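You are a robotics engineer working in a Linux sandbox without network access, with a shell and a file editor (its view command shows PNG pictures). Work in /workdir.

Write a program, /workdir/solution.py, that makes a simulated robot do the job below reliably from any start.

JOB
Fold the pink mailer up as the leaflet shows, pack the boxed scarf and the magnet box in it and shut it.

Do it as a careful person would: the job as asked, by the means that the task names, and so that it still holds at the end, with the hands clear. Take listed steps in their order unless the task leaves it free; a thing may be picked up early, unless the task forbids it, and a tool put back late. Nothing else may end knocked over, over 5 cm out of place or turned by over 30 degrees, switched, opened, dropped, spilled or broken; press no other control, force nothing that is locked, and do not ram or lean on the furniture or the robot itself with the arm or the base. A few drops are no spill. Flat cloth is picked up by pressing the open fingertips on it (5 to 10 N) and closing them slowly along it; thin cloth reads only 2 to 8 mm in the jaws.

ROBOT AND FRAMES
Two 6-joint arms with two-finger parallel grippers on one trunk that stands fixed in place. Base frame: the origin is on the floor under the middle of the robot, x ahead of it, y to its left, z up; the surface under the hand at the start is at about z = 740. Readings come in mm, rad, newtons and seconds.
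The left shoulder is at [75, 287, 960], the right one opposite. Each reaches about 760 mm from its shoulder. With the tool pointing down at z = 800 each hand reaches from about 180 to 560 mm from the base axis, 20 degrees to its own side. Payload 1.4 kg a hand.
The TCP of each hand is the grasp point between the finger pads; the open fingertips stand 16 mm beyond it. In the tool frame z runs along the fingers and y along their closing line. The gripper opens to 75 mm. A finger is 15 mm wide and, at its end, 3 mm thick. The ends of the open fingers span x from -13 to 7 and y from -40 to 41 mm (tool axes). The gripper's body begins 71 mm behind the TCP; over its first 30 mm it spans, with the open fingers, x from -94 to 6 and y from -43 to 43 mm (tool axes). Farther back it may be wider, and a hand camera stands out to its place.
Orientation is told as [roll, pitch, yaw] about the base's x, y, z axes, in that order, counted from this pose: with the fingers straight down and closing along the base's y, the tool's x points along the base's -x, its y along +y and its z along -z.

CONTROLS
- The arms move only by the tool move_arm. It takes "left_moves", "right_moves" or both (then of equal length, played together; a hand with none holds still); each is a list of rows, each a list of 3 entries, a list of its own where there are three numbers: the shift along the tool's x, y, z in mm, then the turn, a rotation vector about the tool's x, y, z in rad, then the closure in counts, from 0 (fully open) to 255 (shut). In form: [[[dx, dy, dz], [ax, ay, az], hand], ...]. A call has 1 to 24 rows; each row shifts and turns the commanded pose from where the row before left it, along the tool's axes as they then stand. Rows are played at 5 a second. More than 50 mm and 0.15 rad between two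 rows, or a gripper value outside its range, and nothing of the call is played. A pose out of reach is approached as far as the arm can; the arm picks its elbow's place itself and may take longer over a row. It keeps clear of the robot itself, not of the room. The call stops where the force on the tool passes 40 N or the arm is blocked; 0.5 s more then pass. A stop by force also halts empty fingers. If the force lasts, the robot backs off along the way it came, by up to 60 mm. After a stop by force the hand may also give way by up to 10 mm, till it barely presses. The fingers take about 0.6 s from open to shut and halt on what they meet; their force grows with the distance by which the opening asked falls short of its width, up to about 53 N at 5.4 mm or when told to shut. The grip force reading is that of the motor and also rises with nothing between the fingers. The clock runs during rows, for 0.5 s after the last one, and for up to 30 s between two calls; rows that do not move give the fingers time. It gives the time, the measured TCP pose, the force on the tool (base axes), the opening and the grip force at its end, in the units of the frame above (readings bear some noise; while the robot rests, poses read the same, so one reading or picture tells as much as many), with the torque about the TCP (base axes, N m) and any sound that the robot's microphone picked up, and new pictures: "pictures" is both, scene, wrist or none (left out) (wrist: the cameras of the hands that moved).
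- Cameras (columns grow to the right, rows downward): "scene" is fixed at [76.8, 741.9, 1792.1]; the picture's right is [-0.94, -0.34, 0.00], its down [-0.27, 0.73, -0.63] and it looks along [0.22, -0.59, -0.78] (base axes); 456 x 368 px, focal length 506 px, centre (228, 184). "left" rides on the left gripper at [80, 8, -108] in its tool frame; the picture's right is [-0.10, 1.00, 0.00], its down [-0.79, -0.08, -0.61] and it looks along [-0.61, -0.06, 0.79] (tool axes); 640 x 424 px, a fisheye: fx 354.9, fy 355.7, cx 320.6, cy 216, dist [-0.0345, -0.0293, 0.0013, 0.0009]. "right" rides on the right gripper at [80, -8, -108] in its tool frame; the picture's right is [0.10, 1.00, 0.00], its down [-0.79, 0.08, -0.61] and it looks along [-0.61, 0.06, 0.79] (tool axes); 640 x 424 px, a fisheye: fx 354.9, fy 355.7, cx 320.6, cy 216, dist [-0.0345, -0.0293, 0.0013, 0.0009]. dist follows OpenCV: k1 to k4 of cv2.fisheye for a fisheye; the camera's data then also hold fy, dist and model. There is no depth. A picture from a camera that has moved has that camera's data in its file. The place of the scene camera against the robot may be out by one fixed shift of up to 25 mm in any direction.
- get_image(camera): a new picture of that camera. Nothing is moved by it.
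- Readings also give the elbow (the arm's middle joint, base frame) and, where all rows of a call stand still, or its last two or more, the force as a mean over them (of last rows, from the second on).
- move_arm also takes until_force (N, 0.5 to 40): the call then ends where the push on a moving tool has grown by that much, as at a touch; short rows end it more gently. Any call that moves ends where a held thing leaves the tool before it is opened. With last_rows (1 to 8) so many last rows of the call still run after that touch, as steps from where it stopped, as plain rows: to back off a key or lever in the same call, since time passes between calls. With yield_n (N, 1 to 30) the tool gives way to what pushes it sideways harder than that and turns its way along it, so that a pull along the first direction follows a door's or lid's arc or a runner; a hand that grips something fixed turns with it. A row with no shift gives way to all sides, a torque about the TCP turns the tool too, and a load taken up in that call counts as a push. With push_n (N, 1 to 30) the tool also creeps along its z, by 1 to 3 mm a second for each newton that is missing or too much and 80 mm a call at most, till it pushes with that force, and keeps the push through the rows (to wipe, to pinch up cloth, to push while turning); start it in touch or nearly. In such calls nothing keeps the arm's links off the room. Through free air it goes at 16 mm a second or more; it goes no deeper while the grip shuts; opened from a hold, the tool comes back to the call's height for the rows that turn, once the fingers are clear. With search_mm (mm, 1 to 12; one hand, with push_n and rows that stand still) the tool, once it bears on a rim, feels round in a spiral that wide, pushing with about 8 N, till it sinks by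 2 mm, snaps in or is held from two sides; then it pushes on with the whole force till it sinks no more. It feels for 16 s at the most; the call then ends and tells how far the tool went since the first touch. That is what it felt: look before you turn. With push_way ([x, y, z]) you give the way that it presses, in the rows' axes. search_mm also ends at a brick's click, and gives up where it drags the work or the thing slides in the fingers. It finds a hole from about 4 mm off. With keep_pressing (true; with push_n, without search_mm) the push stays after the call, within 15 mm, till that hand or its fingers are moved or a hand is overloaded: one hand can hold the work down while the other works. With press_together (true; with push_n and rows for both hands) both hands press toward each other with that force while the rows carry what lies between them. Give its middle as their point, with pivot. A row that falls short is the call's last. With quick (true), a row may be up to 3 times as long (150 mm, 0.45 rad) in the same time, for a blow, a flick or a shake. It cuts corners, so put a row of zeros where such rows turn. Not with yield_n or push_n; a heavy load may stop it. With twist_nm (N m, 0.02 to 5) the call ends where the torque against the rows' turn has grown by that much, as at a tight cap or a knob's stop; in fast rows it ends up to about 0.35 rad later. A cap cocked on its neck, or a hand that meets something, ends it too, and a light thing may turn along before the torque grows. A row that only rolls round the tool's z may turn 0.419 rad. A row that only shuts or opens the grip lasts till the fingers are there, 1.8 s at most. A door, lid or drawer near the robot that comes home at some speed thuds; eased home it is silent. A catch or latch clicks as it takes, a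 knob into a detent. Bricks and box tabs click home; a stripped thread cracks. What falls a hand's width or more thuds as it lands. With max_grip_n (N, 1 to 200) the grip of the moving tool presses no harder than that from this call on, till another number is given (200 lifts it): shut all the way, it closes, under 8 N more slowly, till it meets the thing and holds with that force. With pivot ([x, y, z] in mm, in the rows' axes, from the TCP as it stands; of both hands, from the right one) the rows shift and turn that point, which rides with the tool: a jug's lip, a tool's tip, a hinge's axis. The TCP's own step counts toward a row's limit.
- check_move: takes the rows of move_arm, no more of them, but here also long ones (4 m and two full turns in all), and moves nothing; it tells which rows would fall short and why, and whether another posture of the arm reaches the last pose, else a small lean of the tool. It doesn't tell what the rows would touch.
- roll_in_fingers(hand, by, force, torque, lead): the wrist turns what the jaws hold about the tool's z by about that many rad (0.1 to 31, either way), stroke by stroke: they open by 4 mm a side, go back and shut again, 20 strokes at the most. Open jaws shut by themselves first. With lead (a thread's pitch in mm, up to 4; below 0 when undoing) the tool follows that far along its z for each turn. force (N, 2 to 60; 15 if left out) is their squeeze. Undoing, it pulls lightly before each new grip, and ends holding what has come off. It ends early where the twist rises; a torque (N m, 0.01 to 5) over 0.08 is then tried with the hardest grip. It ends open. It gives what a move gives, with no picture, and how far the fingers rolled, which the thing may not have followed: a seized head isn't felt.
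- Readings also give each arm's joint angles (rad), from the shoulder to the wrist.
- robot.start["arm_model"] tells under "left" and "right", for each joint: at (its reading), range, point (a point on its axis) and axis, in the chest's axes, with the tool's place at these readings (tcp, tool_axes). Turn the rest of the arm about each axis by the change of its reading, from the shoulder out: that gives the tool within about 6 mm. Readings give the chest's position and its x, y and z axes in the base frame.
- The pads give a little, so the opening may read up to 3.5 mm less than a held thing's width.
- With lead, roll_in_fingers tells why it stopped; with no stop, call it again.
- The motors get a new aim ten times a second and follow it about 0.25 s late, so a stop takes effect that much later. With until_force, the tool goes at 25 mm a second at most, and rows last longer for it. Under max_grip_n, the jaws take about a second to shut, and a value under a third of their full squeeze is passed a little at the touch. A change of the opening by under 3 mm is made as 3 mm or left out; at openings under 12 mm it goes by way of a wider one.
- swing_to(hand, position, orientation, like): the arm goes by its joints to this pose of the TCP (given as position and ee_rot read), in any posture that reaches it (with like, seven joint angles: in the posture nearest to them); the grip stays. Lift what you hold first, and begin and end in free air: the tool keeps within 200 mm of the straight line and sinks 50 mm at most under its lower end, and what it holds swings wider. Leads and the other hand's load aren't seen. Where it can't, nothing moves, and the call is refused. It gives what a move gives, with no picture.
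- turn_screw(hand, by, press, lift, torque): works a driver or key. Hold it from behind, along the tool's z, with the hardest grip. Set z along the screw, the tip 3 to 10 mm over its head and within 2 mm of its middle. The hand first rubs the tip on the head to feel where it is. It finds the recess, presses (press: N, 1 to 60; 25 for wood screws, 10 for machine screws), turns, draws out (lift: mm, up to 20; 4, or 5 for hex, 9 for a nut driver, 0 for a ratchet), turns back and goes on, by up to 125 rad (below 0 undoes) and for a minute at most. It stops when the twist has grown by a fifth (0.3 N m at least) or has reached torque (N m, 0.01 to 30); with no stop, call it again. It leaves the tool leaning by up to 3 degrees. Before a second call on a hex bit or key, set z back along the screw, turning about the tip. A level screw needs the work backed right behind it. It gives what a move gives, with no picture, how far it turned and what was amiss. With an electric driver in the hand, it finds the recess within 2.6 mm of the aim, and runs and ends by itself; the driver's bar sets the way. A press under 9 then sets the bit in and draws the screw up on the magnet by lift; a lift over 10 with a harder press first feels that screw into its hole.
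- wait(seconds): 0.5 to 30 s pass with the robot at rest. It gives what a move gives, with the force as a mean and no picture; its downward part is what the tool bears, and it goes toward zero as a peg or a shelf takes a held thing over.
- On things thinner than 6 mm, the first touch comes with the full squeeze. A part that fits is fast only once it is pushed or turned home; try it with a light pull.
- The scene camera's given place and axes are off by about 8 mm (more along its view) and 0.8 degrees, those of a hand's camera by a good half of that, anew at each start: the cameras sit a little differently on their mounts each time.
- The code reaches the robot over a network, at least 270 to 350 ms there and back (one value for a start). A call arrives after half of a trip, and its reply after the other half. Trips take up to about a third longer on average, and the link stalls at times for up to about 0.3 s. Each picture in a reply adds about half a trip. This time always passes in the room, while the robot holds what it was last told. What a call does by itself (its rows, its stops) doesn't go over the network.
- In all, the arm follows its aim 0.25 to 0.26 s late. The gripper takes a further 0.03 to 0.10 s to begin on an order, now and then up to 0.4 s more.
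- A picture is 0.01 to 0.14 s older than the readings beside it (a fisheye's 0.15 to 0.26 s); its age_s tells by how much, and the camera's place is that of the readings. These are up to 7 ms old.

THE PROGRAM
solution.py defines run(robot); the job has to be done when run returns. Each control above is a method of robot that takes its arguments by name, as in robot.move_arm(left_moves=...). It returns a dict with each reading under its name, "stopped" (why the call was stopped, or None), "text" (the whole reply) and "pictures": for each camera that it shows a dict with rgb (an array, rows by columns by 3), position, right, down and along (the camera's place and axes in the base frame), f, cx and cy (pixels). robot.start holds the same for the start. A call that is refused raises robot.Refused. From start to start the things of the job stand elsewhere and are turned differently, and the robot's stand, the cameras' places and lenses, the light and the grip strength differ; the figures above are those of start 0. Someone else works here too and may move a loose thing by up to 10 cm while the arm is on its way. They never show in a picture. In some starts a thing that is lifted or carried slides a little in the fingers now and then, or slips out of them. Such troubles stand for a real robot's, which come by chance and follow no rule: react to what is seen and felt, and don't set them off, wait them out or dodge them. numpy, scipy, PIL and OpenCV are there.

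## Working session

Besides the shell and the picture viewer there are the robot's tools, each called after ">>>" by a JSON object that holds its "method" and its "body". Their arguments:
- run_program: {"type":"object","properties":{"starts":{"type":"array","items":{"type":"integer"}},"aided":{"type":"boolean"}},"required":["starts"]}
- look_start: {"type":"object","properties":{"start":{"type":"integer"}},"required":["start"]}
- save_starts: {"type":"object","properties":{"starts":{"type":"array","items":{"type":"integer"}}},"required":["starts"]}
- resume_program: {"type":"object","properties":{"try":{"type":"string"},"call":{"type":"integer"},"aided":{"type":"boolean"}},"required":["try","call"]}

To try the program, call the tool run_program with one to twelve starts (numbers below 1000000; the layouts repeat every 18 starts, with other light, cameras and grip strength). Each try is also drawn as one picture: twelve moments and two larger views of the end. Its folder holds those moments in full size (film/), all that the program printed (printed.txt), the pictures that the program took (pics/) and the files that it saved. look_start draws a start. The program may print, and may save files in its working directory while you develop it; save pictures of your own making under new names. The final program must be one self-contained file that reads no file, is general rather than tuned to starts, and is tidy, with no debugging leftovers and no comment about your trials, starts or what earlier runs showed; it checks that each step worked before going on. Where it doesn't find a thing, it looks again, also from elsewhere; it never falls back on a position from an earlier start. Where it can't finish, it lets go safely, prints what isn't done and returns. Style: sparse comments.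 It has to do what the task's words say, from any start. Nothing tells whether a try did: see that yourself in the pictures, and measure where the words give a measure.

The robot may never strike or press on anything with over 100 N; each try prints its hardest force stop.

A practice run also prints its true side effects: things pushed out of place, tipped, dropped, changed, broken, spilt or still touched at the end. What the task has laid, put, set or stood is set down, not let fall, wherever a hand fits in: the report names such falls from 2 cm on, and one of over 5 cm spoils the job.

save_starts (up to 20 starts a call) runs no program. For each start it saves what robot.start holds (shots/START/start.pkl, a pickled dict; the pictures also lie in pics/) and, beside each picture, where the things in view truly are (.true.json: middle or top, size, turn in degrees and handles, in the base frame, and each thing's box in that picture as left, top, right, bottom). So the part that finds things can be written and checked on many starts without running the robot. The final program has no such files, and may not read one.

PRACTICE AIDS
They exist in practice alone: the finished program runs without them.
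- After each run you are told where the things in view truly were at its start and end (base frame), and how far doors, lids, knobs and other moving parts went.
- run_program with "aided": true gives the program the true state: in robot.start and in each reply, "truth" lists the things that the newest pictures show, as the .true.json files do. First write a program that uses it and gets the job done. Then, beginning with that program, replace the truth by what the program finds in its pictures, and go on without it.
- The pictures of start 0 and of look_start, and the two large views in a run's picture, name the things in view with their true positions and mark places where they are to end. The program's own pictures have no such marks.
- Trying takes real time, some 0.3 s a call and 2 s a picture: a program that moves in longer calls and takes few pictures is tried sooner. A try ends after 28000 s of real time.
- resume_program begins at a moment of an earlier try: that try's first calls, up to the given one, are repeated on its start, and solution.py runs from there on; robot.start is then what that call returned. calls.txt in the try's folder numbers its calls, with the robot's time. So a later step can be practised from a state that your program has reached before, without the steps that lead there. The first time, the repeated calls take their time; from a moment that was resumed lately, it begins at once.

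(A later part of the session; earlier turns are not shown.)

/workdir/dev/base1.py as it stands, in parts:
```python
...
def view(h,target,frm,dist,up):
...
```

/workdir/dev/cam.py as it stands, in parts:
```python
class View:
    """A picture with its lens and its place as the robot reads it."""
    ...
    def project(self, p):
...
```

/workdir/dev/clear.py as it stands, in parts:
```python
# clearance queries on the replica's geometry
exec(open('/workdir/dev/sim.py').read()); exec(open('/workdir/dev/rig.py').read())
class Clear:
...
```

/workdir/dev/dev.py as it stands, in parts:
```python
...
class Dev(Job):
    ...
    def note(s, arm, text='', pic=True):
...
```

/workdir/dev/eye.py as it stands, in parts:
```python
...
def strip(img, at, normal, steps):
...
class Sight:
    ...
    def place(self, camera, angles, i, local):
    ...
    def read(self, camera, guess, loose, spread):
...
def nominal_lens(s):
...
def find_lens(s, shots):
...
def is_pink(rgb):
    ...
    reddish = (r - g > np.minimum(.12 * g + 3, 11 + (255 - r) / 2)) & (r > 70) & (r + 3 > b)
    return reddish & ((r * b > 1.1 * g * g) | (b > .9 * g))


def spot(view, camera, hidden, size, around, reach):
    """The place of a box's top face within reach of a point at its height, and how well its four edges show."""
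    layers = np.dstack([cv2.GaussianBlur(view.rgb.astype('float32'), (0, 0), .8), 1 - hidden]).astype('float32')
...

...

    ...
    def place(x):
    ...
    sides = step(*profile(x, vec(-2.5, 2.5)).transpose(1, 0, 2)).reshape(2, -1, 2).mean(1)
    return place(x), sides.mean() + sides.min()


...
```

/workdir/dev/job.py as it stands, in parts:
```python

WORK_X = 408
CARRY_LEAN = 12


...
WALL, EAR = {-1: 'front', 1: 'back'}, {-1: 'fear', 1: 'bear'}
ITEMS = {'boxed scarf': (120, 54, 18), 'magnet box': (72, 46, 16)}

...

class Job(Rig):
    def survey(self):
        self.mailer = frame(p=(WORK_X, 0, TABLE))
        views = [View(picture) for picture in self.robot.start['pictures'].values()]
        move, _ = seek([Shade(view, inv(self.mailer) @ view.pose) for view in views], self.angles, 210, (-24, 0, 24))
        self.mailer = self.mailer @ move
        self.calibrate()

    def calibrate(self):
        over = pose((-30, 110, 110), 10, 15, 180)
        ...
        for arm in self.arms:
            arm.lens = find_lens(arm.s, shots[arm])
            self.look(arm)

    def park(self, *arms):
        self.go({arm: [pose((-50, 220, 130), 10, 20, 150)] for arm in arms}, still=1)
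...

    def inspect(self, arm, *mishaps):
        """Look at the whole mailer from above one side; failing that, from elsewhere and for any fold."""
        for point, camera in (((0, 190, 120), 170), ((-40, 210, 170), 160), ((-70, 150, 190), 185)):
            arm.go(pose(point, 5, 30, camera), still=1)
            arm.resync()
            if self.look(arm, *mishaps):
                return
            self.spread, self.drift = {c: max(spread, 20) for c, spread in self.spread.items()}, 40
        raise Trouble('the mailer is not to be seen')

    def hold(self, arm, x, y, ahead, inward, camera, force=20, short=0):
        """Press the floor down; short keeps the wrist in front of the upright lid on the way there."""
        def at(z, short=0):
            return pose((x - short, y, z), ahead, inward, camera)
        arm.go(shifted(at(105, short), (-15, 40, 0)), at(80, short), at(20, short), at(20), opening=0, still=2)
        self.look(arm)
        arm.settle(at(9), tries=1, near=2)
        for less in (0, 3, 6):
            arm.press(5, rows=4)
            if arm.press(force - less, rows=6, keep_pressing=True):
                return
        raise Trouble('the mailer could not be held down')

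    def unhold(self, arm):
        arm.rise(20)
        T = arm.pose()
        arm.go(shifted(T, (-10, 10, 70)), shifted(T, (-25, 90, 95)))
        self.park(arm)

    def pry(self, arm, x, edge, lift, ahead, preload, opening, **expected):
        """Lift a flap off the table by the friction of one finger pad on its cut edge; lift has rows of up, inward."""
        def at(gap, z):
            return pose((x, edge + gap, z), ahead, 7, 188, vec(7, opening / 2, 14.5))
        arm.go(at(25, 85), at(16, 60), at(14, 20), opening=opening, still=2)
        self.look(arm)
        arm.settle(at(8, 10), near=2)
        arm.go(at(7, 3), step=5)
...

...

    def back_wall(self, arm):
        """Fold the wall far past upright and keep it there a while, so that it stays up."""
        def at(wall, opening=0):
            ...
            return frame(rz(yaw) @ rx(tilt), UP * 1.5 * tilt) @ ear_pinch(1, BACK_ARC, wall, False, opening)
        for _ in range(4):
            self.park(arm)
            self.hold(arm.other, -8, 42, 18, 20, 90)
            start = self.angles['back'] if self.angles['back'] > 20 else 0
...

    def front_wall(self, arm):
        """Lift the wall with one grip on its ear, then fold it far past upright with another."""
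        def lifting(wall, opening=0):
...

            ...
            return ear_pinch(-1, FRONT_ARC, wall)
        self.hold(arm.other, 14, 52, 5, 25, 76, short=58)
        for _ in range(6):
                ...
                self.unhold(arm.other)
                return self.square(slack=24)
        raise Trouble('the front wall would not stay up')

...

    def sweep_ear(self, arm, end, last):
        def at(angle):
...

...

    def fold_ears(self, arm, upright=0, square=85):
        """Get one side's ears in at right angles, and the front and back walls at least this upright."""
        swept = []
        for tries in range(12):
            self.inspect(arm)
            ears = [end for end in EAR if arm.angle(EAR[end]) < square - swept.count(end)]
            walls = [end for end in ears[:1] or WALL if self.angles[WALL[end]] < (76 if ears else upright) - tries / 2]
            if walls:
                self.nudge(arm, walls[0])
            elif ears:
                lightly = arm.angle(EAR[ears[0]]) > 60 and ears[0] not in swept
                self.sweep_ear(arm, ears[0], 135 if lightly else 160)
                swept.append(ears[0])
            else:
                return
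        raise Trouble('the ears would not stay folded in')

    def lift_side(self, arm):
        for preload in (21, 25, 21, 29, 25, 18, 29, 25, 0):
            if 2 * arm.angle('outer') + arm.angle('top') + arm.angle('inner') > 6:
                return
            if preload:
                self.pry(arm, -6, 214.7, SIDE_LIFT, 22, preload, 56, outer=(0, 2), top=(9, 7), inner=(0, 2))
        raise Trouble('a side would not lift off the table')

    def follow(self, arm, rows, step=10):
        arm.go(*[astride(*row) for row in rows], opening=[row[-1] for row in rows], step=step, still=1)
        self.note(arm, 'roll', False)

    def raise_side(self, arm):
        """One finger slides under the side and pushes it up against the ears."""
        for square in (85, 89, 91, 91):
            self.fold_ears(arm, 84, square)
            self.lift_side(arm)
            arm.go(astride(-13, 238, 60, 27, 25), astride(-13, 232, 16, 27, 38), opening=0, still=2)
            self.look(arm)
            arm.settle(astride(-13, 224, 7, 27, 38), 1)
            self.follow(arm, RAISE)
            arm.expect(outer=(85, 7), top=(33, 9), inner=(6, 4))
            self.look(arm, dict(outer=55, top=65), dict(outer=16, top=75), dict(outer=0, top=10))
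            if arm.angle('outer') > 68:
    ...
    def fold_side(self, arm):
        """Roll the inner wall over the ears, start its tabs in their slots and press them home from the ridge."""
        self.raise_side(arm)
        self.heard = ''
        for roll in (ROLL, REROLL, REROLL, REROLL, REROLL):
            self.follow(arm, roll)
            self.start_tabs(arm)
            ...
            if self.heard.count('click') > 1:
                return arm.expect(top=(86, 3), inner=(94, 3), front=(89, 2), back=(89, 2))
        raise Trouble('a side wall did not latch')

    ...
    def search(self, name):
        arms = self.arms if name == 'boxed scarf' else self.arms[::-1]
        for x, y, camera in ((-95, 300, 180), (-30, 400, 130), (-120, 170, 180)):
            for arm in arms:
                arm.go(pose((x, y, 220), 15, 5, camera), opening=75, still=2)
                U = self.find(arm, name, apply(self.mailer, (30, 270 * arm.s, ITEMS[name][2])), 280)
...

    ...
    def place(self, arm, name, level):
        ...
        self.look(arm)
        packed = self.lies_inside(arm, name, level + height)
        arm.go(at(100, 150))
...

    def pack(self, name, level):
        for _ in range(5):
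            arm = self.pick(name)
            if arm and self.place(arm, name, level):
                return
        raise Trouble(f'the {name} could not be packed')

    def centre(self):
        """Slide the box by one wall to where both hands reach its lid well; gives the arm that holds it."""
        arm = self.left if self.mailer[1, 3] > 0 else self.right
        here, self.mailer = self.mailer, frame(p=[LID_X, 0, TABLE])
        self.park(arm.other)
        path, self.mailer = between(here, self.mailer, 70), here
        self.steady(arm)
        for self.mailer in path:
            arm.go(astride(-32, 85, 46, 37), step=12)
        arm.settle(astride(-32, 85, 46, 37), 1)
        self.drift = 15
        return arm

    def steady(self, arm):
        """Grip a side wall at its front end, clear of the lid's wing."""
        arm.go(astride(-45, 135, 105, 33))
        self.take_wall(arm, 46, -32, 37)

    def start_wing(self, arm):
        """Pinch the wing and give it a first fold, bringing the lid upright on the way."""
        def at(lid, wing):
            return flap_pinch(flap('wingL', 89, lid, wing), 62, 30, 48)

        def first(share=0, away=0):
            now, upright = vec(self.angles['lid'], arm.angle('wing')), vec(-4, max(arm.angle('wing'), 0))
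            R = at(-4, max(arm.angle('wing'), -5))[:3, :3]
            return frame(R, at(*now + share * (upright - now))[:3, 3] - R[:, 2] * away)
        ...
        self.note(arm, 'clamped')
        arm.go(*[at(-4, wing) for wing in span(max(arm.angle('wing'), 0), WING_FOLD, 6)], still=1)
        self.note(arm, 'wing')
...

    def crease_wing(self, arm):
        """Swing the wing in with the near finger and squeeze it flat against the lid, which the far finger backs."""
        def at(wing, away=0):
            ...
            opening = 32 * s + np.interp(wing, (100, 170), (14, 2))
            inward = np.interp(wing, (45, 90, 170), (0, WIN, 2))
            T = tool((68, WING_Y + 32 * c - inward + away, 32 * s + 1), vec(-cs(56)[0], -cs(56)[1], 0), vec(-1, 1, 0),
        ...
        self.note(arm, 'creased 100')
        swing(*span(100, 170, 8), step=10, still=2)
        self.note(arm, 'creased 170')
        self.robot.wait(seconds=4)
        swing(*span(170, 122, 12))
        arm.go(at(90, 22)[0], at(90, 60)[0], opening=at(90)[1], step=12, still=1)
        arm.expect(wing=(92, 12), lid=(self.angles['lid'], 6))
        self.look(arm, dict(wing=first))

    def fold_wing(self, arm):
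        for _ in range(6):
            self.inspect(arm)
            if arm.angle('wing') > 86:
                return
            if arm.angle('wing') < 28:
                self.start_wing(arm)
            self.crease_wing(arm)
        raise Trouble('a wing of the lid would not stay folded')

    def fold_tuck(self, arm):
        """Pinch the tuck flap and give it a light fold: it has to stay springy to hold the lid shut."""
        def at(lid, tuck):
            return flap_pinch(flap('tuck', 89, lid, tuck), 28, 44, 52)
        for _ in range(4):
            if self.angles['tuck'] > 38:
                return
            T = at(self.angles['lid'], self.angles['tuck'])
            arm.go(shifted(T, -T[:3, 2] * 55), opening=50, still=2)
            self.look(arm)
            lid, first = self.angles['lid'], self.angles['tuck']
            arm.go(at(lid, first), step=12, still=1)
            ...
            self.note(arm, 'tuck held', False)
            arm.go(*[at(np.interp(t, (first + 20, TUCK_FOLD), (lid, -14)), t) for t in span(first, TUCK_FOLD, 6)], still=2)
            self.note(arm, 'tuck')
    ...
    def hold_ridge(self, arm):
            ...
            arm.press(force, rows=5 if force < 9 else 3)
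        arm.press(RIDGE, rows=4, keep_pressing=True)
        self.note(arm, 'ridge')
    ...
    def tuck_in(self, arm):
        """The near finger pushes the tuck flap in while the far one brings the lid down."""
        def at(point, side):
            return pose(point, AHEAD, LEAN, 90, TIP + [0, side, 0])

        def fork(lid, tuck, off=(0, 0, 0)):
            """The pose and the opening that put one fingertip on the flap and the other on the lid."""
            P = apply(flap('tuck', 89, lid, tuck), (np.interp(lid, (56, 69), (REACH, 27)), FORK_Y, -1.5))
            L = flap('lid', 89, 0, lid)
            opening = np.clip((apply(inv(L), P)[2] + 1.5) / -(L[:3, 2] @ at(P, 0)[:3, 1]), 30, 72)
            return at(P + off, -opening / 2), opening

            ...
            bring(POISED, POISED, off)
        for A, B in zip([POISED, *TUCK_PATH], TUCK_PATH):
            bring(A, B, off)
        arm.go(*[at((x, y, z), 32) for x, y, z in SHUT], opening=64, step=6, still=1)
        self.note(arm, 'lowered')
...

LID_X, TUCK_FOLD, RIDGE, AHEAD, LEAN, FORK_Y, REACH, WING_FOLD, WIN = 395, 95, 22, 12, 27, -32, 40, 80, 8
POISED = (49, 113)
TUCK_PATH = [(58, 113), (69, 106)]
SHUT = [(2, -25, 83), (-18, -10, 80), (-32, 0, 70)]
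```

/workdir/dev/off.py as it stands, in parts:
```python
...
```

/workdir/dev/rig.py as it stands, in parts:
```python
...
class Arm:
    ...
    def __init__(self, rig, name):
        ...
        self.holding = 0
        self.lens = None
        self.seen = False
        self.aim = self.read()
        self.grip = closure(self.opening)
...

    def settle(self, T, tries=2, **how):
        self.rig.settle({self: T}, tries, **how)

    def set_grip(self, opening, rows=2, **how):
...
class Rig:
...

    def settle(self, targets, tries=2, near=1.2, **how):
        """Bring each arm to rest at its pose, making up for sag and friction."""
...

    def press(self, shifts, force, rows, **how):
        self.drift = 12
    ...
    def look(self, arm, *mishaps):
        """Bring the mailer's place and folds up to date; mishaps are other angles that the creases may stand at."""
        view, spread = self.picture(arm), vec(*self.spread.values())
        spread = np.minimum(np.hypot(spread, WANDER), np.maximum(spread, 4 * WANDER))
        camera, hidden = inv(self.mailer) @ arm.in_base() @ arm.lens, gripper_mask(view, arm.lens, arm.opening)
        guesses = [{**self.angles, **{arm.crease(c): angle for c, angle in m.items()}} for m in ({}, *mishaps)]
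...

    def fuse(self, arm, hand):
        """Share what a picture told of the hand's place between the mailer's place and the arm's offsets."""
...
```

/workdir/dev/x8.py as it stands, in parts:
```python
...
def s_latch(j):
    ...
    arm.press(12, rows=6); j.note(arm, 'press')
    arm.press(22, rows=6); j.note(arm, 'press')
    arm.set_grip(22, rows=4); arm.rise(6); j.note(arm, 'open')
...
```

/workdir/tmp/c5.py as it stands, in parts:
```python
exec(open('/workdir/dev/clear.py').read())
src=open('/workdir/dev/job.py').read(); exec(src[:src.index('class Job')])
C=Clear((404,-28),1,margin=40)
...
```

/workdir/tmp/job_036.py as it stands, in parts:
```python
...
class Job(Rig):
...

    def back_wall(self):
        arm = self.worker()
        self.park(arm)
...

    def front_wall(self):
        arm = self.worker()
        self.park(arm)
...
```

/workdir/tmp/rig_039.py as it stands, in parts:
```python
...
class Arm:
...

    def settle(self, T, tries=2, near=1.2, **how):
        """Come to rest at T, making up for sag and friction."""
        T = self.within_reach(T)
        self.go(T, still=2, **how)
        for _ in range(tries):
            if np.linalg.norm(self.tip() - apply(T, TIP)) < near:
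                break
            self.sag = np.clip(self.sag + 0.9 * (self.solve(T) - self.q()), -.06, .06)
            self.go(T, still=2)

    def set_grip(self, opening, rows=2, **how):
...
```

View /workdir/tmp/a.png

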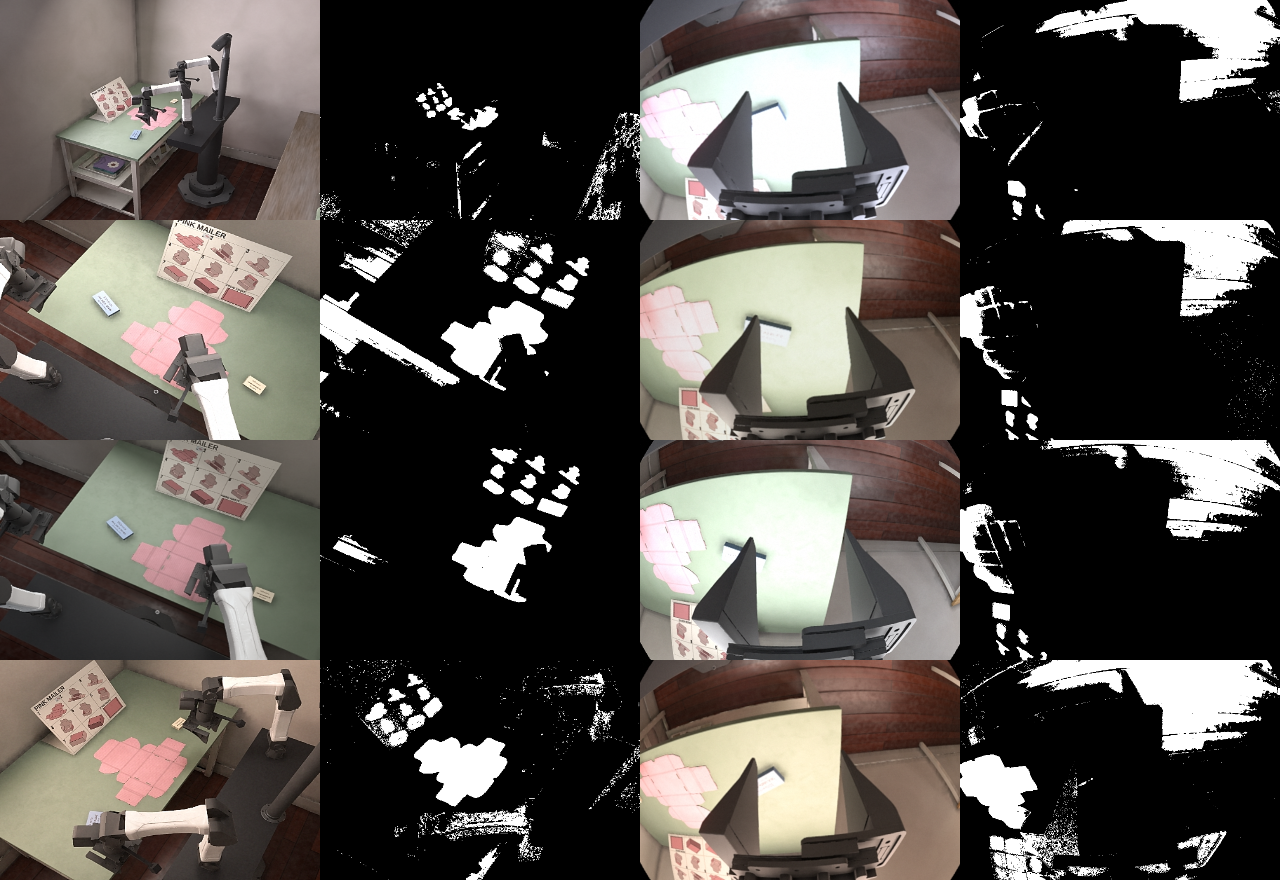

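```bash
cd /workdir && cat > tmp/t4.py <<'E'
exec(open('/workdir/dev/off.py').read())
for s in (3,6,5,12,7):
    st=pickle.load(open(f'/workdir/shots/{s}/start.pkl','rb')); im=np.asarray(st['pictures']['left']['rgb'])
    print(s,[tuple(int(v) for v in im[y,x]) for x,y in ((60,200),(90,230),(100,200),(70,250),(30,190))])
E
python tmp/t4.py
```

```text
3 [(254, 248, 253), (255, 254, 255), (226, 208, 219), (255, 255, 255), (254, 242, 254)]
6 [(233, 220, 220), (232, 223, 224), (234, 229, 230), (233, 214, 215), (234, 192, 192)]
5 [(254, 253, 254), (255, 255, 255), (255, 254, 255), (253, 249, 253), (255, 244, 255)]
12 [(255, 223, 217), (255, 233, 227), (219, 209, 170), (254, 233, 229), (236, 189, 177)]
7 [(153, 149, 114), (155, 155, 120), (248, 169, 158), (159, 161, 129), (163, 167, 134)]
```

```bash
cd /workdir && sed -i 's/(b > .9 \* g))/(b >= g - (r - 240).clip(0)))/' dev/eye.py && cat > tmp/t5.py <<'E'
import os; os.environ['OMP_NUM_THREADS']=os.environ['OPENBLAS_NUM_THREADS']='1'
exec(open('/workdir/dev/off.py').read())
ims=[]
for r in sorted(glob.glob('/workdir/runs/039_*')):
    S=shots(r.split('/')[-1]); seen=set()
    for k,z in enumerate(S):
        if z.get('note','').startswith('inside') and z['note'] not in seen:
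            seen.add(z['note']); name=z['note'][7:]; view=View(z['pic']); lv=CARD+(18 if name[0]=='m' else 0); L,W,H=ITEMS[name]
            U,q=spot(view,z['camera'],gripper_mask(view,z['lens'],S[k-1]['opening']),ITEMS[name],vec(4,0,lv+H),35)
            t=z['things']; M=frame(rz(t['pink mailer']['yaw']+90),t['pink mailer']['centre']); p=apply(inv(M),vec(*t[name]['centre']))
            print(r[-7:],name,round(q,2),U[:3,3]-[0,0,lv+H],'true',p[:2])
            im=view.rgb[...,::-1].copy(); at=view.project(apply(inv(z['camera'])@U,vec((L/2,W/2,0),(L/2,-W/2,0),(-L/2,-W/2,0),(-L/2,W/2,0)))); cv2.polylines(im,[at.round().astype('int32')],True,(0,255,0),1)
            ims.append(cv2.resize(im[40:380,120:520],(320,272)))
grid(ims,5)
E
python tmp/t5.py
```

```text
_start0 boxed scarf 0.6 [1.4 2.5 0.2] true [0.2 2. ]
_start0 magnet box 1.0 [ 4.1 -6.7  3.8] true [ 0.9 -1.1]
_start1 boxed scarf 0.55 [ 0.8 -1.5 -1.7] true [2.  0.2]
_start1 magnet box 1.0 [ 0.1 -1.7 -1.1] true [ 2.4 -2.7]
start10 boxed scarf 0.5 [ 7.5  1.5 -0.8] true [7.1 2.9]
start10 magnet box 1.0 [ 0.1 -0.4 -1. ] true [-0. -0.]
start13 boxed scarf 0.37 [ 2.   3.4 -0.8] true [3.7 3.3]
start13 magnet box 1.0 [ 1.7 -0.9 -1.6] true [ 2.2 -1.8]
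_start2 boxed scarf 0.6 [ 3.3  0.8 -3.4] true [4.  0.9]
_start3 boxed scarf 0.78 [ 2.  -1.8 -1.9] true [ 3.  -0.3]
_start3 magnet box 1.0 [ 0.4 -1.4 -1.9] true [ 0.8 -2.1]
_start7 boxed scarf -1.1 [10.8 20.5 -0.2] true [10.9 18. ]
_start9 boxed scarf -0.19 [ 5.5  7.9 -3.6] true [ 6.1 10.6]
_start9 magnet box 1.0 [-7.7 -4.9 -2.2] true [-9.2 -7.2]
```

View /workdir/tmp/a.png

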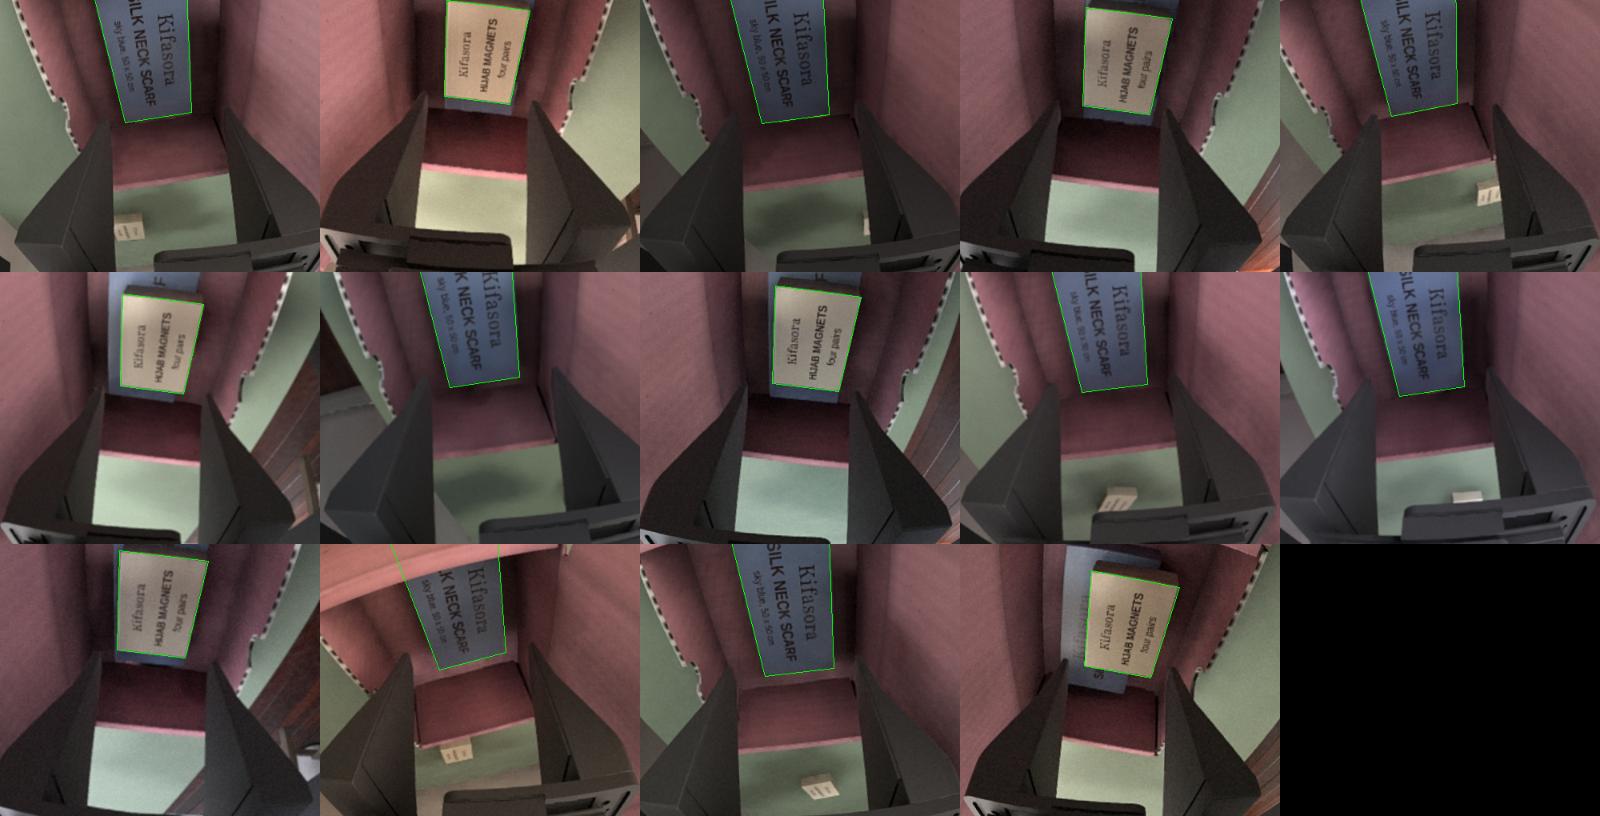

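```bash
cd /workdir && cat > tmp/ed1.py <<'E'
import re
def sub(s, old, new):
    assert s.count(old) == 1, (s.count(old), old)
    return s.replace(old, new)
def method(s, name, new):
    m = re.search(r'    def ' + name + r'\(.*?(?=\n    def |\n\n\n|\Z)', s, re.S)
    assert m, name
    return s[:m.start()] + new.strip('\n') + '\n' + s[m.end():] if new else s[:m.start()] + s[m.end() + 1:]

s = open('dev/eye.py').read()
s = sub(s, "    return place(x), sides.mean() + sides.min()", "    return place(x), np.sort(sides.ravel())")
s = sub(s, "and how well its four edges show.", "and how well each of its edges shows.")
open('dev/eye.py', 'w').write(s)

s = open('dev/rig.py').read()
s = sub(s, "        self.lens = None\n        self.seen = False\n", "        self.lens = nominal_lens(self.s)\n        self.load = []\n        self.seen = self.latched = False\n")
s = sub(s, '''    def settle(self, T, tries=2, **how):
        self.rig.settle({self: T}, tries, **how)
''', '''    def settle(self, T, tries=2, near=1.2, **how):
        """Come to rest at a pose, making up for sag and friction."""
        T = self.within_reach(T)
        self.go(T, still=2, **how)
        for _ in range(tries):
            if np.linalg.norm(self.tip() - apply(T, TIP)) < near:
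                break
            self.sag = np.clip(self.sag + 0.9 * (self.solve(T) - self.q()), -.06, .06)
            self.go(T, still=2)
''')
a, b = s.index("    def settle(self, targets"), s.index("    def press(self, shifts")
s = s[:a] + s[b:]
s = sub(s, "        view, spread = self.picture(arm), vec(*self.spread.values())\n",
 "        view, spread = self.picture(arm), vec(*self.spread.values())\n        view.rgb = view.rgb * (1 - hull_mask(view, arm.lens, arm.load))[..., None]\n")
s = sub(s, '''    def fuse(self''', '''    def see(self, arm, *mishaps):
        if not self.look(arm, *mishaps):
            raise Trouble('the mailer is not where it was')

    def locate(self):
        """Find the mailer anywhere near its last place, by its silhouette in all three cameras."""
        views = [View(self.robot.get_image(camera=c)['pictures'][c]) for c in ('scene', 'left', 'right')]
        move, _ = seek([Shade(view, inv(self.mailer) @ view.pose) for view in views], self.angles, 210, (-24, 0, 24))
        self.mailer = self.mailer @ move

    def fuse(self''')
open('dev/rig.py', 'w').write(s)

s = open('dev/job.py').read()
s = s[:s.index("\n\nLID_X, TUCK_FOLD")]
s = sub(s, "WORK_X = 408\nCARRY_LEAN = 12\n", "WORK_X, LID_X = 408, 395\n")
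s = sub(s, "ITEMS = {", """POISED = (49, 113)
TUCKING = [POISED, (58, 113), (69, 106)]
LOWER = [(2, -25, 83), (-18, -10, 80), (-32, 0, 70)]
ITEMS = {""")
s = sub(s, "class Job(Rig):\n", '''def corners(size, grow=0):
    return vec(*[(x, y, z) for x in (-.5, .5) for y in (-.5, .5) for z in (-1, 0)]) * (vec(*size) + grow) + UP * grow / 2


def carrying(x, y, z):
    return pose((x, y, z), 4, 12, 90)


class Job(Rig):
    def __init__(self, robot):
        super().__init__(robot)
        self.lead = self.left
        self.carrier = {}

''')
s = method(s, 'survey', '''
    def survey(self):
        self.mailer = frame(p=(WORK_X, 0, TABLE))
        self.locate()
        self.calibrate()
        self.square(nearer_only=True)
        self.lead = self.right if self.mailer[1, 3] > 5 else self.left
''')
s = sub(s, "            arm.lens = find_lens(arm.s, shots[arm])\n            self.look(arm)\n", "            arm.lens = find_lens(arm.s, shots[arm])\n        for arm in self.arms:\n            self.see(arm)\n")
s = method(s, 'inspect', '''
    def inspect(self, arm, *mishaps):
        """Look at the whole mailer from above one side; failing that, from elsewhere and for any fold."""
        for k, (point, camera) in enumerate((((0, 190, 120), 170), ((-40, 210, 170), 160), ((-70, 150, 190), 185))):
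            if k == 2:
                self.locate()
            arm.go(pose(point, 5, 30, camera), still=1)
            arm.resync()
            if self.look(arm, *mishaps):
                return
            self.doubt(20)
        raise Trouble('the mailer is not to be seen')

    def doubt(self, degrees):
        self.spread, self.drift = {c: max(spread, degrees) for c, spread in self.spread.items()}, 40

    def take_stock(self):
        for arm in (self.lead, self.lead.other):
            self.inspect(arm)
            self.park(arm)

    def withdraw(self):
        """Set down what is carried, let go and bring both hands clear."""
        for arm in self.arms:
            if arm.load:
                for _ in range(2):
                    arm.press(4, rows=20)
            arm.load = []
            arm.set_grip(arm.opening + 16, rows=3, max_grip_n=200)
        for arm in sorted(self.arms, key=lambda arm: -arm.tip()[2]):
            if arm.tip()[2] < 100:
                arm.rise(12)
            back = shifted(arm.aim, -arm.aim[:3, 2] * np.clip(110 - arm.tip()[2], 20, 90))
            self.play({arm: [(T, arm.grip) for T in between(arm.aim, back, 15)]})
            self.park(arm)
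''')
s = sub(s, "at(20, short), at(20), opening=0, still=2)\n        self.look(arm)", "at(20, short), at(20), opening=0, still=2)\n        self.see(arm)")
s = sub(s, "at(14, 20), opening=opening, still=2)\n        self.look(arm)", "at(14, 20), opening=opening, still=2)\n        self.see(arm)")
s = sub(s, "return self.square(slack=24)", "return self.square(slack=14)")
s = method(s, 'sweep_ear', '''
    def sweep_ear(self, arm, end, last, higher):
        """Wipe an ear round with the shut fingers; half way there the wall's lean is read again."""
        def at(angle):
            wall = self.angles[WALL[end]]
            lean = np.interp(angle, (0, 35, 70, 100, 160), (wall, max(wall, 84), halfway, halfway, halfway - 7))
            return pose(ear_point(end, lean, angle, 20.5 + 1.5 * end + higher, 32, 4.5), *along(SWEEP[end], angle))
        first, halfway = min(arm.angle(EAR[end]), 20) - 30, min(self.angles[WALL[end]] + 7, 86)
        wide = shifted(at(first), (end * 8, 42, 8))
        arm.go(pose((end * 25, 190, 110), 5, 28, 240), shifted(wide, (0, 20, 55)), wide, opening=0, still=2)
        self.look(arm)
        arm.settle(shifted(at(first), (end * 6, 26, 0)), tries=1, near=3)
        arm.go(*[at(t) for t in span(first, 70, 10)], step=12, still=2)
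        arm.expect(**{EAR[end]: (max(arm.angle(EAR[end]), 70), 10), WALL[end]: (halfway, 6)})
        if self.look(arm):
            halfway = min(self.angles[WALL[end]], 86)
        arm.go(*[at(t) for t in span(70, last, 10)], step=12, still=1)
        if last > 150:
            arm.settle(at(last), near=2.5)
            self.robot.wait(seconds=4)
        self.note(arm, 'swept')
        arm.go(*[at(a) for a in span(last, 60, 14)[1:]])
        arm.go(shifted(at(60), (0, 45, 30)), shifted(at(60), (-10 * end, 65, 75)))
        arm.expect(**{EAR[end]: (70, 27), WALL[end]: (halfway - 7, 10)})
''')
s = method(s, 'nudge', '''
    def nudge(self, arm, end, again):
        """Push a wall upright from outside, the back one by the lid's wing."""
        def at(angle):
            if end < 0:
                return pose(ear_point(-1, angle, 0, 42, -12, 4.5), 22, 25, 245)
            F = fold({**self.angles, 'back': angle, 'wingL': arm.angle('wing')})
            return pose(apply(F['wingL'], [176, 113, -3]), -3, 42, 95)
        wall = self.angles[WALL[end]]
        first = wall - 10 if end > 0 else wall - 22
        behind = shifted(at(first), ((end > 0) * (14 + 7 * again), 0, 0))
        arm.go(pose((0, 200, 140), 5, 30, 170), shifted(behind, (0, 55, 35)), behind, opening=0, still=1)
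        arm.go(*[at(a) for a in span(first, 97, 6)], step=10, still=1 + 20 * again)
        self.note(arm, 'nudged', False)
        last = min(wall, 68)
        arm.go(*[at(a) for a in span(97, last, 6)], shifted(at(last), (0, 55, 35)), step=15)
        arm.expect(**{WALL[end]: (min(wall + 14, 87), 9)})
''')
s = method(s, 'fold_ears', '''
    def fold_ears(self, arm, upright=0, square=85):
        """Get one side's ears in at right angles, and the front and back walls at least this upright."""
        swept, nudged = [], []
        for tries in range(16):
            self.inspect(arm)
            ears = [end for end in EAR if arm.angle(EAR[end]) < square - swept.count(end)]
            walls = [end for end in ears[:1] or WALL
                     if self.angles[WALL[end]] < (76 if ears else upright) - tries / 2 and nudged.count(end) < 2]
            if walls:
                self.nudge(arm, walls[0], nudged.count(walls[0]))
                nudged.append(walls[0])
            elif ears:
                end = ears[0]
                lightly = arm.angle(EAR[end]) > 60 and end not in swept
                self.sweep_ear(arm, end, 135 if lightly else 160, min(2.5 * swept.count(end), 7))
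                swept, nudged = swept + [end], [other for other in nudged if other != end]
            else:
                return
        raise Trouble('the ears would not stay folded in')

    def first_ears(self):
        self.hold_floor(self.lead.other)
        self.fold_ears(self.lead)
        self.park(self.lead)
        self.unhold(self.lead.other)

    def first_side(self):
        self.hold_floor(self.lead)
        self.fold_side(self.lead.other)
        self.unhold(self.lead)
        self.lead.expect(fear=(82, 14))

    def second_side(self):
        self.hold_wall(self.lead.other)
        self.fold_side(self.lead)
        self.lean_lid(self.lead)
        self.leave_wall(self.lead.other)
        self.take_stock()
''')
s = sub(s, """        self.raise_side(arm)
        self.heard = ''
        for roll in (ROLL, REROLL, REROLL, REROLL, REROLL):
""", """        if arm.latched:
            return
        self.raise_side(arm)
        for roll in (ROLL, REROLL, REROLL, REROLL, REROLL):
""")
s = sub(s, """> 1:
                return arm.expect(top=(86, 3)""", """> 1:
                arm.latched, self.heard = True, ''
                return arm.expect(top=(86, 3)""")
s = sub(s, "    def back_wall(self, arm):\n", "    def back_wall(self):\n")
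s = sub(s, "        for _ in range(4):\n            self.park(arm)\n            self.hold(arm.other, -8", "        arm = self.lead\n        for _ in range(4):\n            self.park(arm)\n            self.hold(arm.other, -8")
s = sub(s, "    def front_wall(self, arm):\n", "    def front_wall(self):\n")
s = sub(s, "        self.hold(arm.other, 14, 52", "        arm = self.lead\n        self.hold(arm.other, 14, 52")
s = method(s, 'find', '''
    def find(self, arm, name, around, reach, hidden_ends=0):
        """The top of an item within reach of a point of the base frame, or None."""
        view = self.picture(arm)
        hidden = gripper_mask(view, arm.lens, arm.opening)
        U, edges = spot(view, arm.in_base() @ arm.lens, hidden, ITEMS[name], around, reach)
        edges = edges[hidden_ends:]
        return U if edges.mean() + edges[0] > .45 and abs(U[2, 3] - around[2]) < 15 else None
''')
s = sub(s, "        for x, y, camera in ((-95, 300, 180), (-30, 400, 130), (-120, 170, 180)):\n            for arm in arms:\n                arm.go(pose((x, y, 220), 15, 5, camera)",
 "        for x, y, z, camera in ((-95, 300, 220, 180), (-30, 400, 220, 130), (-120, 170, 220, 180), (0, 250, 150, 90)):\n            for arm in arms:\n                arm.go(pose((x, y, z), 15, 5, camera)")
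s = method(s, 'pick', '''
    def over_item(self, arm, name, U, up, out=0):
        """The tool across an item whose top is at U, its fingertips so far above the item's bottom."""
        V = arm.own(inv(self.mailer) @ U)
        bearing = (math.degrees(math.atan2(V[1, 0], V[0, 0])) - 35) % 180 + 35
        return frame(rz(bearing - 90), V[:3, 3]) @ carrying(0, out, up - ITEMS[name][2])

    def holds(self, arm, name):
        return abs(arm.opening - ITEMS[name][1]) < 5

    def grasp(self, arm, name, U, opening, lift):
        length, width, height = ITEMS[name]
        arm.settle(self.over_item(arm, name, U, 30), 1, opening=opening)
        arm.go(self.over_item(arm, name, U, 4), step=9, still=2)
        arm.set_grip(0, rows=4, max_grip_n=30)
        self.note(arm, 'gripped')
        if self.holds(arm, name):
            arm.go(self.over_item(arm, name, U, 4 + lift), step=10, still=1)
        if self.holds(arm, name):
            arm.load = [apply(inv(carrying(0, 0, 4 - height)), corners((width, length + 5, height), 5))]
            self.carrier[name] = arm
            return True
        arm.set_grip(opening, max_grip_n=200)
        arm.rise(70)
        return False

    def pick(self, name):
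        """Take an item off the table, following it if it is moved; gives the arm, or None."""
        U = self.search(name)
        arm = self.left if apply(inv(self.mailer), U[:3, 3])[1] > 0 else self.right
        for up, out in ((105, 25), (44, 0), (44, 0), (44, 0), (44, 0)):
            arm.settle(self.over_item(arm, name, U, up, out), 1, near=4, opening=75)
            before, U = U, self.find(arm, name, vec(*U[:2, 3], TABLE + ITEMS[name][2]), 130)
            if U is None:
                arm.rise(70)
                return None
            if not out and np.linalg.norm(U[:2, 3] - before[:2, 3]) < 9:
                break
        return arm if self.grasp(arm, name, U, 75, 16) else None

    def carry(self, arm, name):
        arm.go(shifted(arm.pose(), (0, max(215 - arm.tip()[1], 0), 0)), carrying(4, 215, 22), carrying(4, 200, 92), still=1)
        if self.holds(arm, name):
            arm.go(carrying(4, 0, 92), still=2)
            self.see(arm)
            arm.settle(carrying(4, 0, 84), 1)
''')
s = method(s, 'place', '''
    def set_down(self, arm, name, level):
        """Lower the item onto this level in the box and let go; whether it came to lie there."""
        landed = self.holds(arm, name)
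        if landed:
            arm.go(carrying(4, 0, level + 10), step=14, still=1)
            arm.press(4, rows=5)
            self.note(arm, 'down')
            landed = self.holds(arm, name) and arm.tip()[2] < level + 14
        arm.set_grip(ITEMS[name][1] + 7, rows=3, max_grip_n=200)
        arm.load = []
        arm.rise(12)
        arm.go(shifted(arm.pose(), (0, 0, max(90 - arm.tip()[2], 0))), step=15)
        return landed
''')
s = method(s, 'lies_inside', '''
    def find_inside(self, arm, name, level):
        arm.go(carrying(0, -5, 108), opening=75, still=2)
        self.look(arm)
        return self.find(arm, name, apply(self.mailer, (4, 0, level + ITEMS[name][2])), 50, hidden_ends=1)

    def lies_clear(self, name, U):
        """Whether the item leaves room for the lid's wings and its tuck flap."""
        return (abs(apply(inv(self.mailer) @ U, corners(ITEMS[name]))[:, :2] - (4, 0)) < (40, 67.5)).all()
''')
s = method(s, 'pack', '''
    def pack(self, name, level):
        landed = False
        for _ in range(7):
            arm = self.carrier.get(name)
            U = self.find_inside(arm, name, level) if arm else None
            done = landed if U is None else self.lies_clear(name, U)
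            if arm and (done or U is None):
                arm.go(carrying(0, 150, 110))
                self.park(arm)
            if done:
                return
            if U is None:
                arm = self.pick(name)
                if arm:
                    self.carry(arm, name)
            elif not self.grasp(arm, name, U, ITEMS[name][1] + 14, 7):
                arm = None
            landed = bool(arm) and self.set_down(arm, name, level)
        raise Trouble(f'the {name} could not be packed')

    def pack_scarf(self):
        x, y = self.mailer[:2, 3]
        if abs(y) > 62 or x > LID_X + 22 or abs(self.mailer[1, 0]) > .14:
            arm = self.slide(np.clip(y, -50, 50))
            self.leave_wall(arm)
            self.inspect(arm)
            self.park(arm)
        self.pack('boxed scarf', CARD)

    def pack_magnets(self):
        self.pack('magnet box', CARD + ITEMS['boxed scarf'][2])
''')
s = sub(s, '''    def centre(self):
        """Slide the box by one wall to where both hands reach its lid well; gives the arm that holds it."""
''', '''    def slide(self, y):
        """Slide the box by one wall to where both hands reach it well; gives the arm that holds it."""
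''')
s = sub(s, "frame(p=[LID_X, 0, TABLE])", "frame(p=[LID_X, y, TABLE])")
s = s.replace('WING_FOLD', '80').replace('(0, WIN, 2)', '(0, 8, 2)')
s = sub(s, "    def crease_wing(self, arm):", "    def crease_wing(self, arm, last):")
s = sub(s, "swing(*span(100, 170, 8), step=10, still=2)", "swing(*span(100, last, 8), step=10, still=2)")
s = sub(s, "swing(*span(170, 122, 12))", "swing(*span(last, 122, 12))")
s = sub(s, "        arm.expect(wing=(92, 12), lid=(self.angles['lid'], 6))\n        self.look(arm, dict(wing=first))\n", "        arm.expect(wing=(92, 12), lid=(self.angles['lid'], 6))\n        self.inspect(arm, dict(wing=first))\n")
s = method(s, 'fold_wing', '''
    def fold_wing(self, arm):
        self.inspect(arm)
        for last in (163, 168, 170, 170, 170):
            if arm.angle('wing') < 28:
                self.start_wing(arm)
            if arm.angle('wing') < 87:
                self.crease_wing(arm, last)
        if arm.angle('wing') < 87:
            raise Trouble('a wing of the lid would not stay folded')

    def fold_flaps(self):
        self.lead = arm = self.slide(0)
        self.fold_wing(arm.other)
        self.steady(arm.other)
        self.leave_wall(arm)
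        self.fold_wing(arm)
        self.fold_tuck(arm)
        self.park(arm)
        self.leave_wall(arm.other)
''')
s = s.replace('TUCK_FOLD', '95').replace('arm.press(RIDGE,', 'arm.press(22,').replace('pose(point, AHEAD, LEAN, 90', 'pose(point, 12, 27, 90').replace('(REACH, 27)), FORK_Y', '(40, 27)), -32')
s = sub(s, "zip([POISED, *TUCK_PATH], TUCK_PATH)", "zip(TUCKING, TUCKING[1:])")
a = s.index("        arm.go(*[at((x, y, z), 32) for x, y, z in SHUT]")
s = s[:a] + '''
    def press_lid(self, arm, force):
        """The far finger takes the lid the rest of the way down and keeps it there a while."""
        arm.go(*[forked(point, 32) for point in LOWER], opening=64, step=6, still=1)
        self.note(arm, 'lowered')
        arm.press(force, rows=8)
        self.note(arm, 'home')
        self.robot.wait(seconds=10)
        arm.rise(20)
        arm.go(forked((-40, 20, 125), 32), forked((-40, 70, 140), 32), still=1)
        arm.expect(lid=(86, 8), tuck=(90, 8), back=(89, 3), front=(89, 3))

    def shut(self):
        arm = self.lead
        for force in (10, 14, 14, 18):
            self.hold_ridge(arm.other)
            if self.angles['lid'] < 62:
                self.tuck_in(arm)
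            else:
                arm.go(forked((2, 70, 140), 32), forked((2, -25, 115), 32), opening=64)
            self.press_lid(arm, force)
            self.park(arm)
            self.leave_ridge(arm.other)
            self.robot.wait(seconds=5)
            self.inspect(arm, dict(lid=72, tuck=95), dict(lid=48, tuck=55))
            self.park(arm)
            if self.angles['lid'] > 82:
                return
        raise Trouble('the lid would not stay shut')

    def steps(self):
        return {'find the mailer': self.survey,
                'raise the back wall': self.back_wall,
                'raise the front wall': self.front_wall,
                'fold the ears in': self.first_ears,
                'roll up one side': self.first_side,
                'roll up the other side': self.second_side,
                'pack the boxed scarf': self.pack_scarf,
                'pack the magnet box': self.pack_magnets,
                'fold the wings and the tuck flap': self.fold_flaps,
                'shut the lid': self.shut}

    def attempt(self, name, step):
        """Do a step; after trouble let go, look at things afresh and begin it again."""
        for again in range(3):
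            try:
                if again:
                    self.doubt(10)
                    self.take_stock()
                step()
                return True
            except (Trouble, self.robot.Refused) as trouble:
                print(f'Trying to {name}: {trouble}')
            try:
                self.withdraw()
            except (Trouble, self.robot.Refused) as trouble:
                print(f'Bringing the hands clear: {trouble}')
        return False
'''
s = sub(s, '''        def at(point, side):
            return pose(point, 12, 27, 90, TIP + [0, side, 0])

''', '')
s = sub(s, "@ at(P, 0)[:3, 1])", "@ forked(P, 0)[:3, 1])")
s = sub(s, "return at(P + off, -opening / 2), opening", "return forked(P + off, -opening / 2), opening")
s = sub(s, "def carrying(", "def forked(point, side):\n    return pose(point, 12, 27, 90, TIP + [0, side, 0])\n\n\ndef carrying(")
open('dev/job.py', 'w').write(s)
E
python tmp/ed1.py && grep -n "CARRY_LEAN\|SHUT\|RIDGE\|LEAN\b" dev/job.py; sed -n '/def tuck_in/,/def press_lid/p' dev/job.py
```

```text
    def tuck_in(self, arm):
        """The near finger pushes the tuck flap in while the far one brings the lid down."""
        def fork(lid, tuck, off=(0, 0, 0)):
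            """The pose and the opening that put one fingertip on the flap and the other on the lid."""
            P = apply(flap('tuck', 89, lid, tuck), (np.interp(lid, (56, 69), (40, 27)), -32, -1.5))
            L = flap('lid', 89, 0, lid)
            opening = np.clip((apply(inv(L), P)[2] + 1.5) / -(L[:3, 2] @ forked(P, 0)[:3, 1]), 30, 72)
            return forked(P + off, -opening / 2), opening

        def bring(A, B, off):
            poses, openings = zip(*[fork(*k, off) for k in np.linspace(A, B, 6)])
            arm.go(*poses, opening=openings, step=6)
            if B[0] > 30:
                arm.settle(poses[-1], 2, near=2)
            self.note(arm, f'fork {B[0]:.0f} {B[1]:.0f} off {arm.tip() - apply(poses[-1], TIP)}', B[0] > 50)
        T, opening = fork(self.angles['lid'], self.angles['tuck'], (0, 0, 25))
        arm.go(shifted(T, (0, 130, 25)), shifted(T, (0, 50, 0)), opening=opening, still=2)
        self.look(arm)
        lid, first, off = self.angles['lid'], self.angles['tuck'], np.zeros(3)
        arm.go(T)
        arm.settle(fork(lid, first, (0, 0, 7))[0], 1)
        path = [(lid, first), (lid + 8, 82), (44, 90)] if lid < 30 else [(lid, first), (44, 90)]
        for A, B in zip(path, path[1:]):
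            bring(A, B, off)
        bring(path[-1], POISED, off)
        for _ in range(3):
            arm.expect(lid=(POISED[0] + 2, 6), tuck=(POISED[1] - 5, 10))
            self.drift, before = 8, self.mailer @ arm.own(fork(*POISED)[0])
            self.look(arm.other)
            short = sum(POISED) - self.angles['lid'] - self.angles['tuck']
            if short < 3 and np.linalg.norm((self.mailer @ arm.own(fork(*POISED)[0]) - before)[:3, 3]) < 3:
                break
            off[0] = min(off[0] + max(short, 0) / 4, 6)
            bring(POISED, POISED, off)
        for A, B in zip(TUCKING, TUCKING[1:]):
            bring(A, B, off)

    def press_lid(self, arm, force):
```

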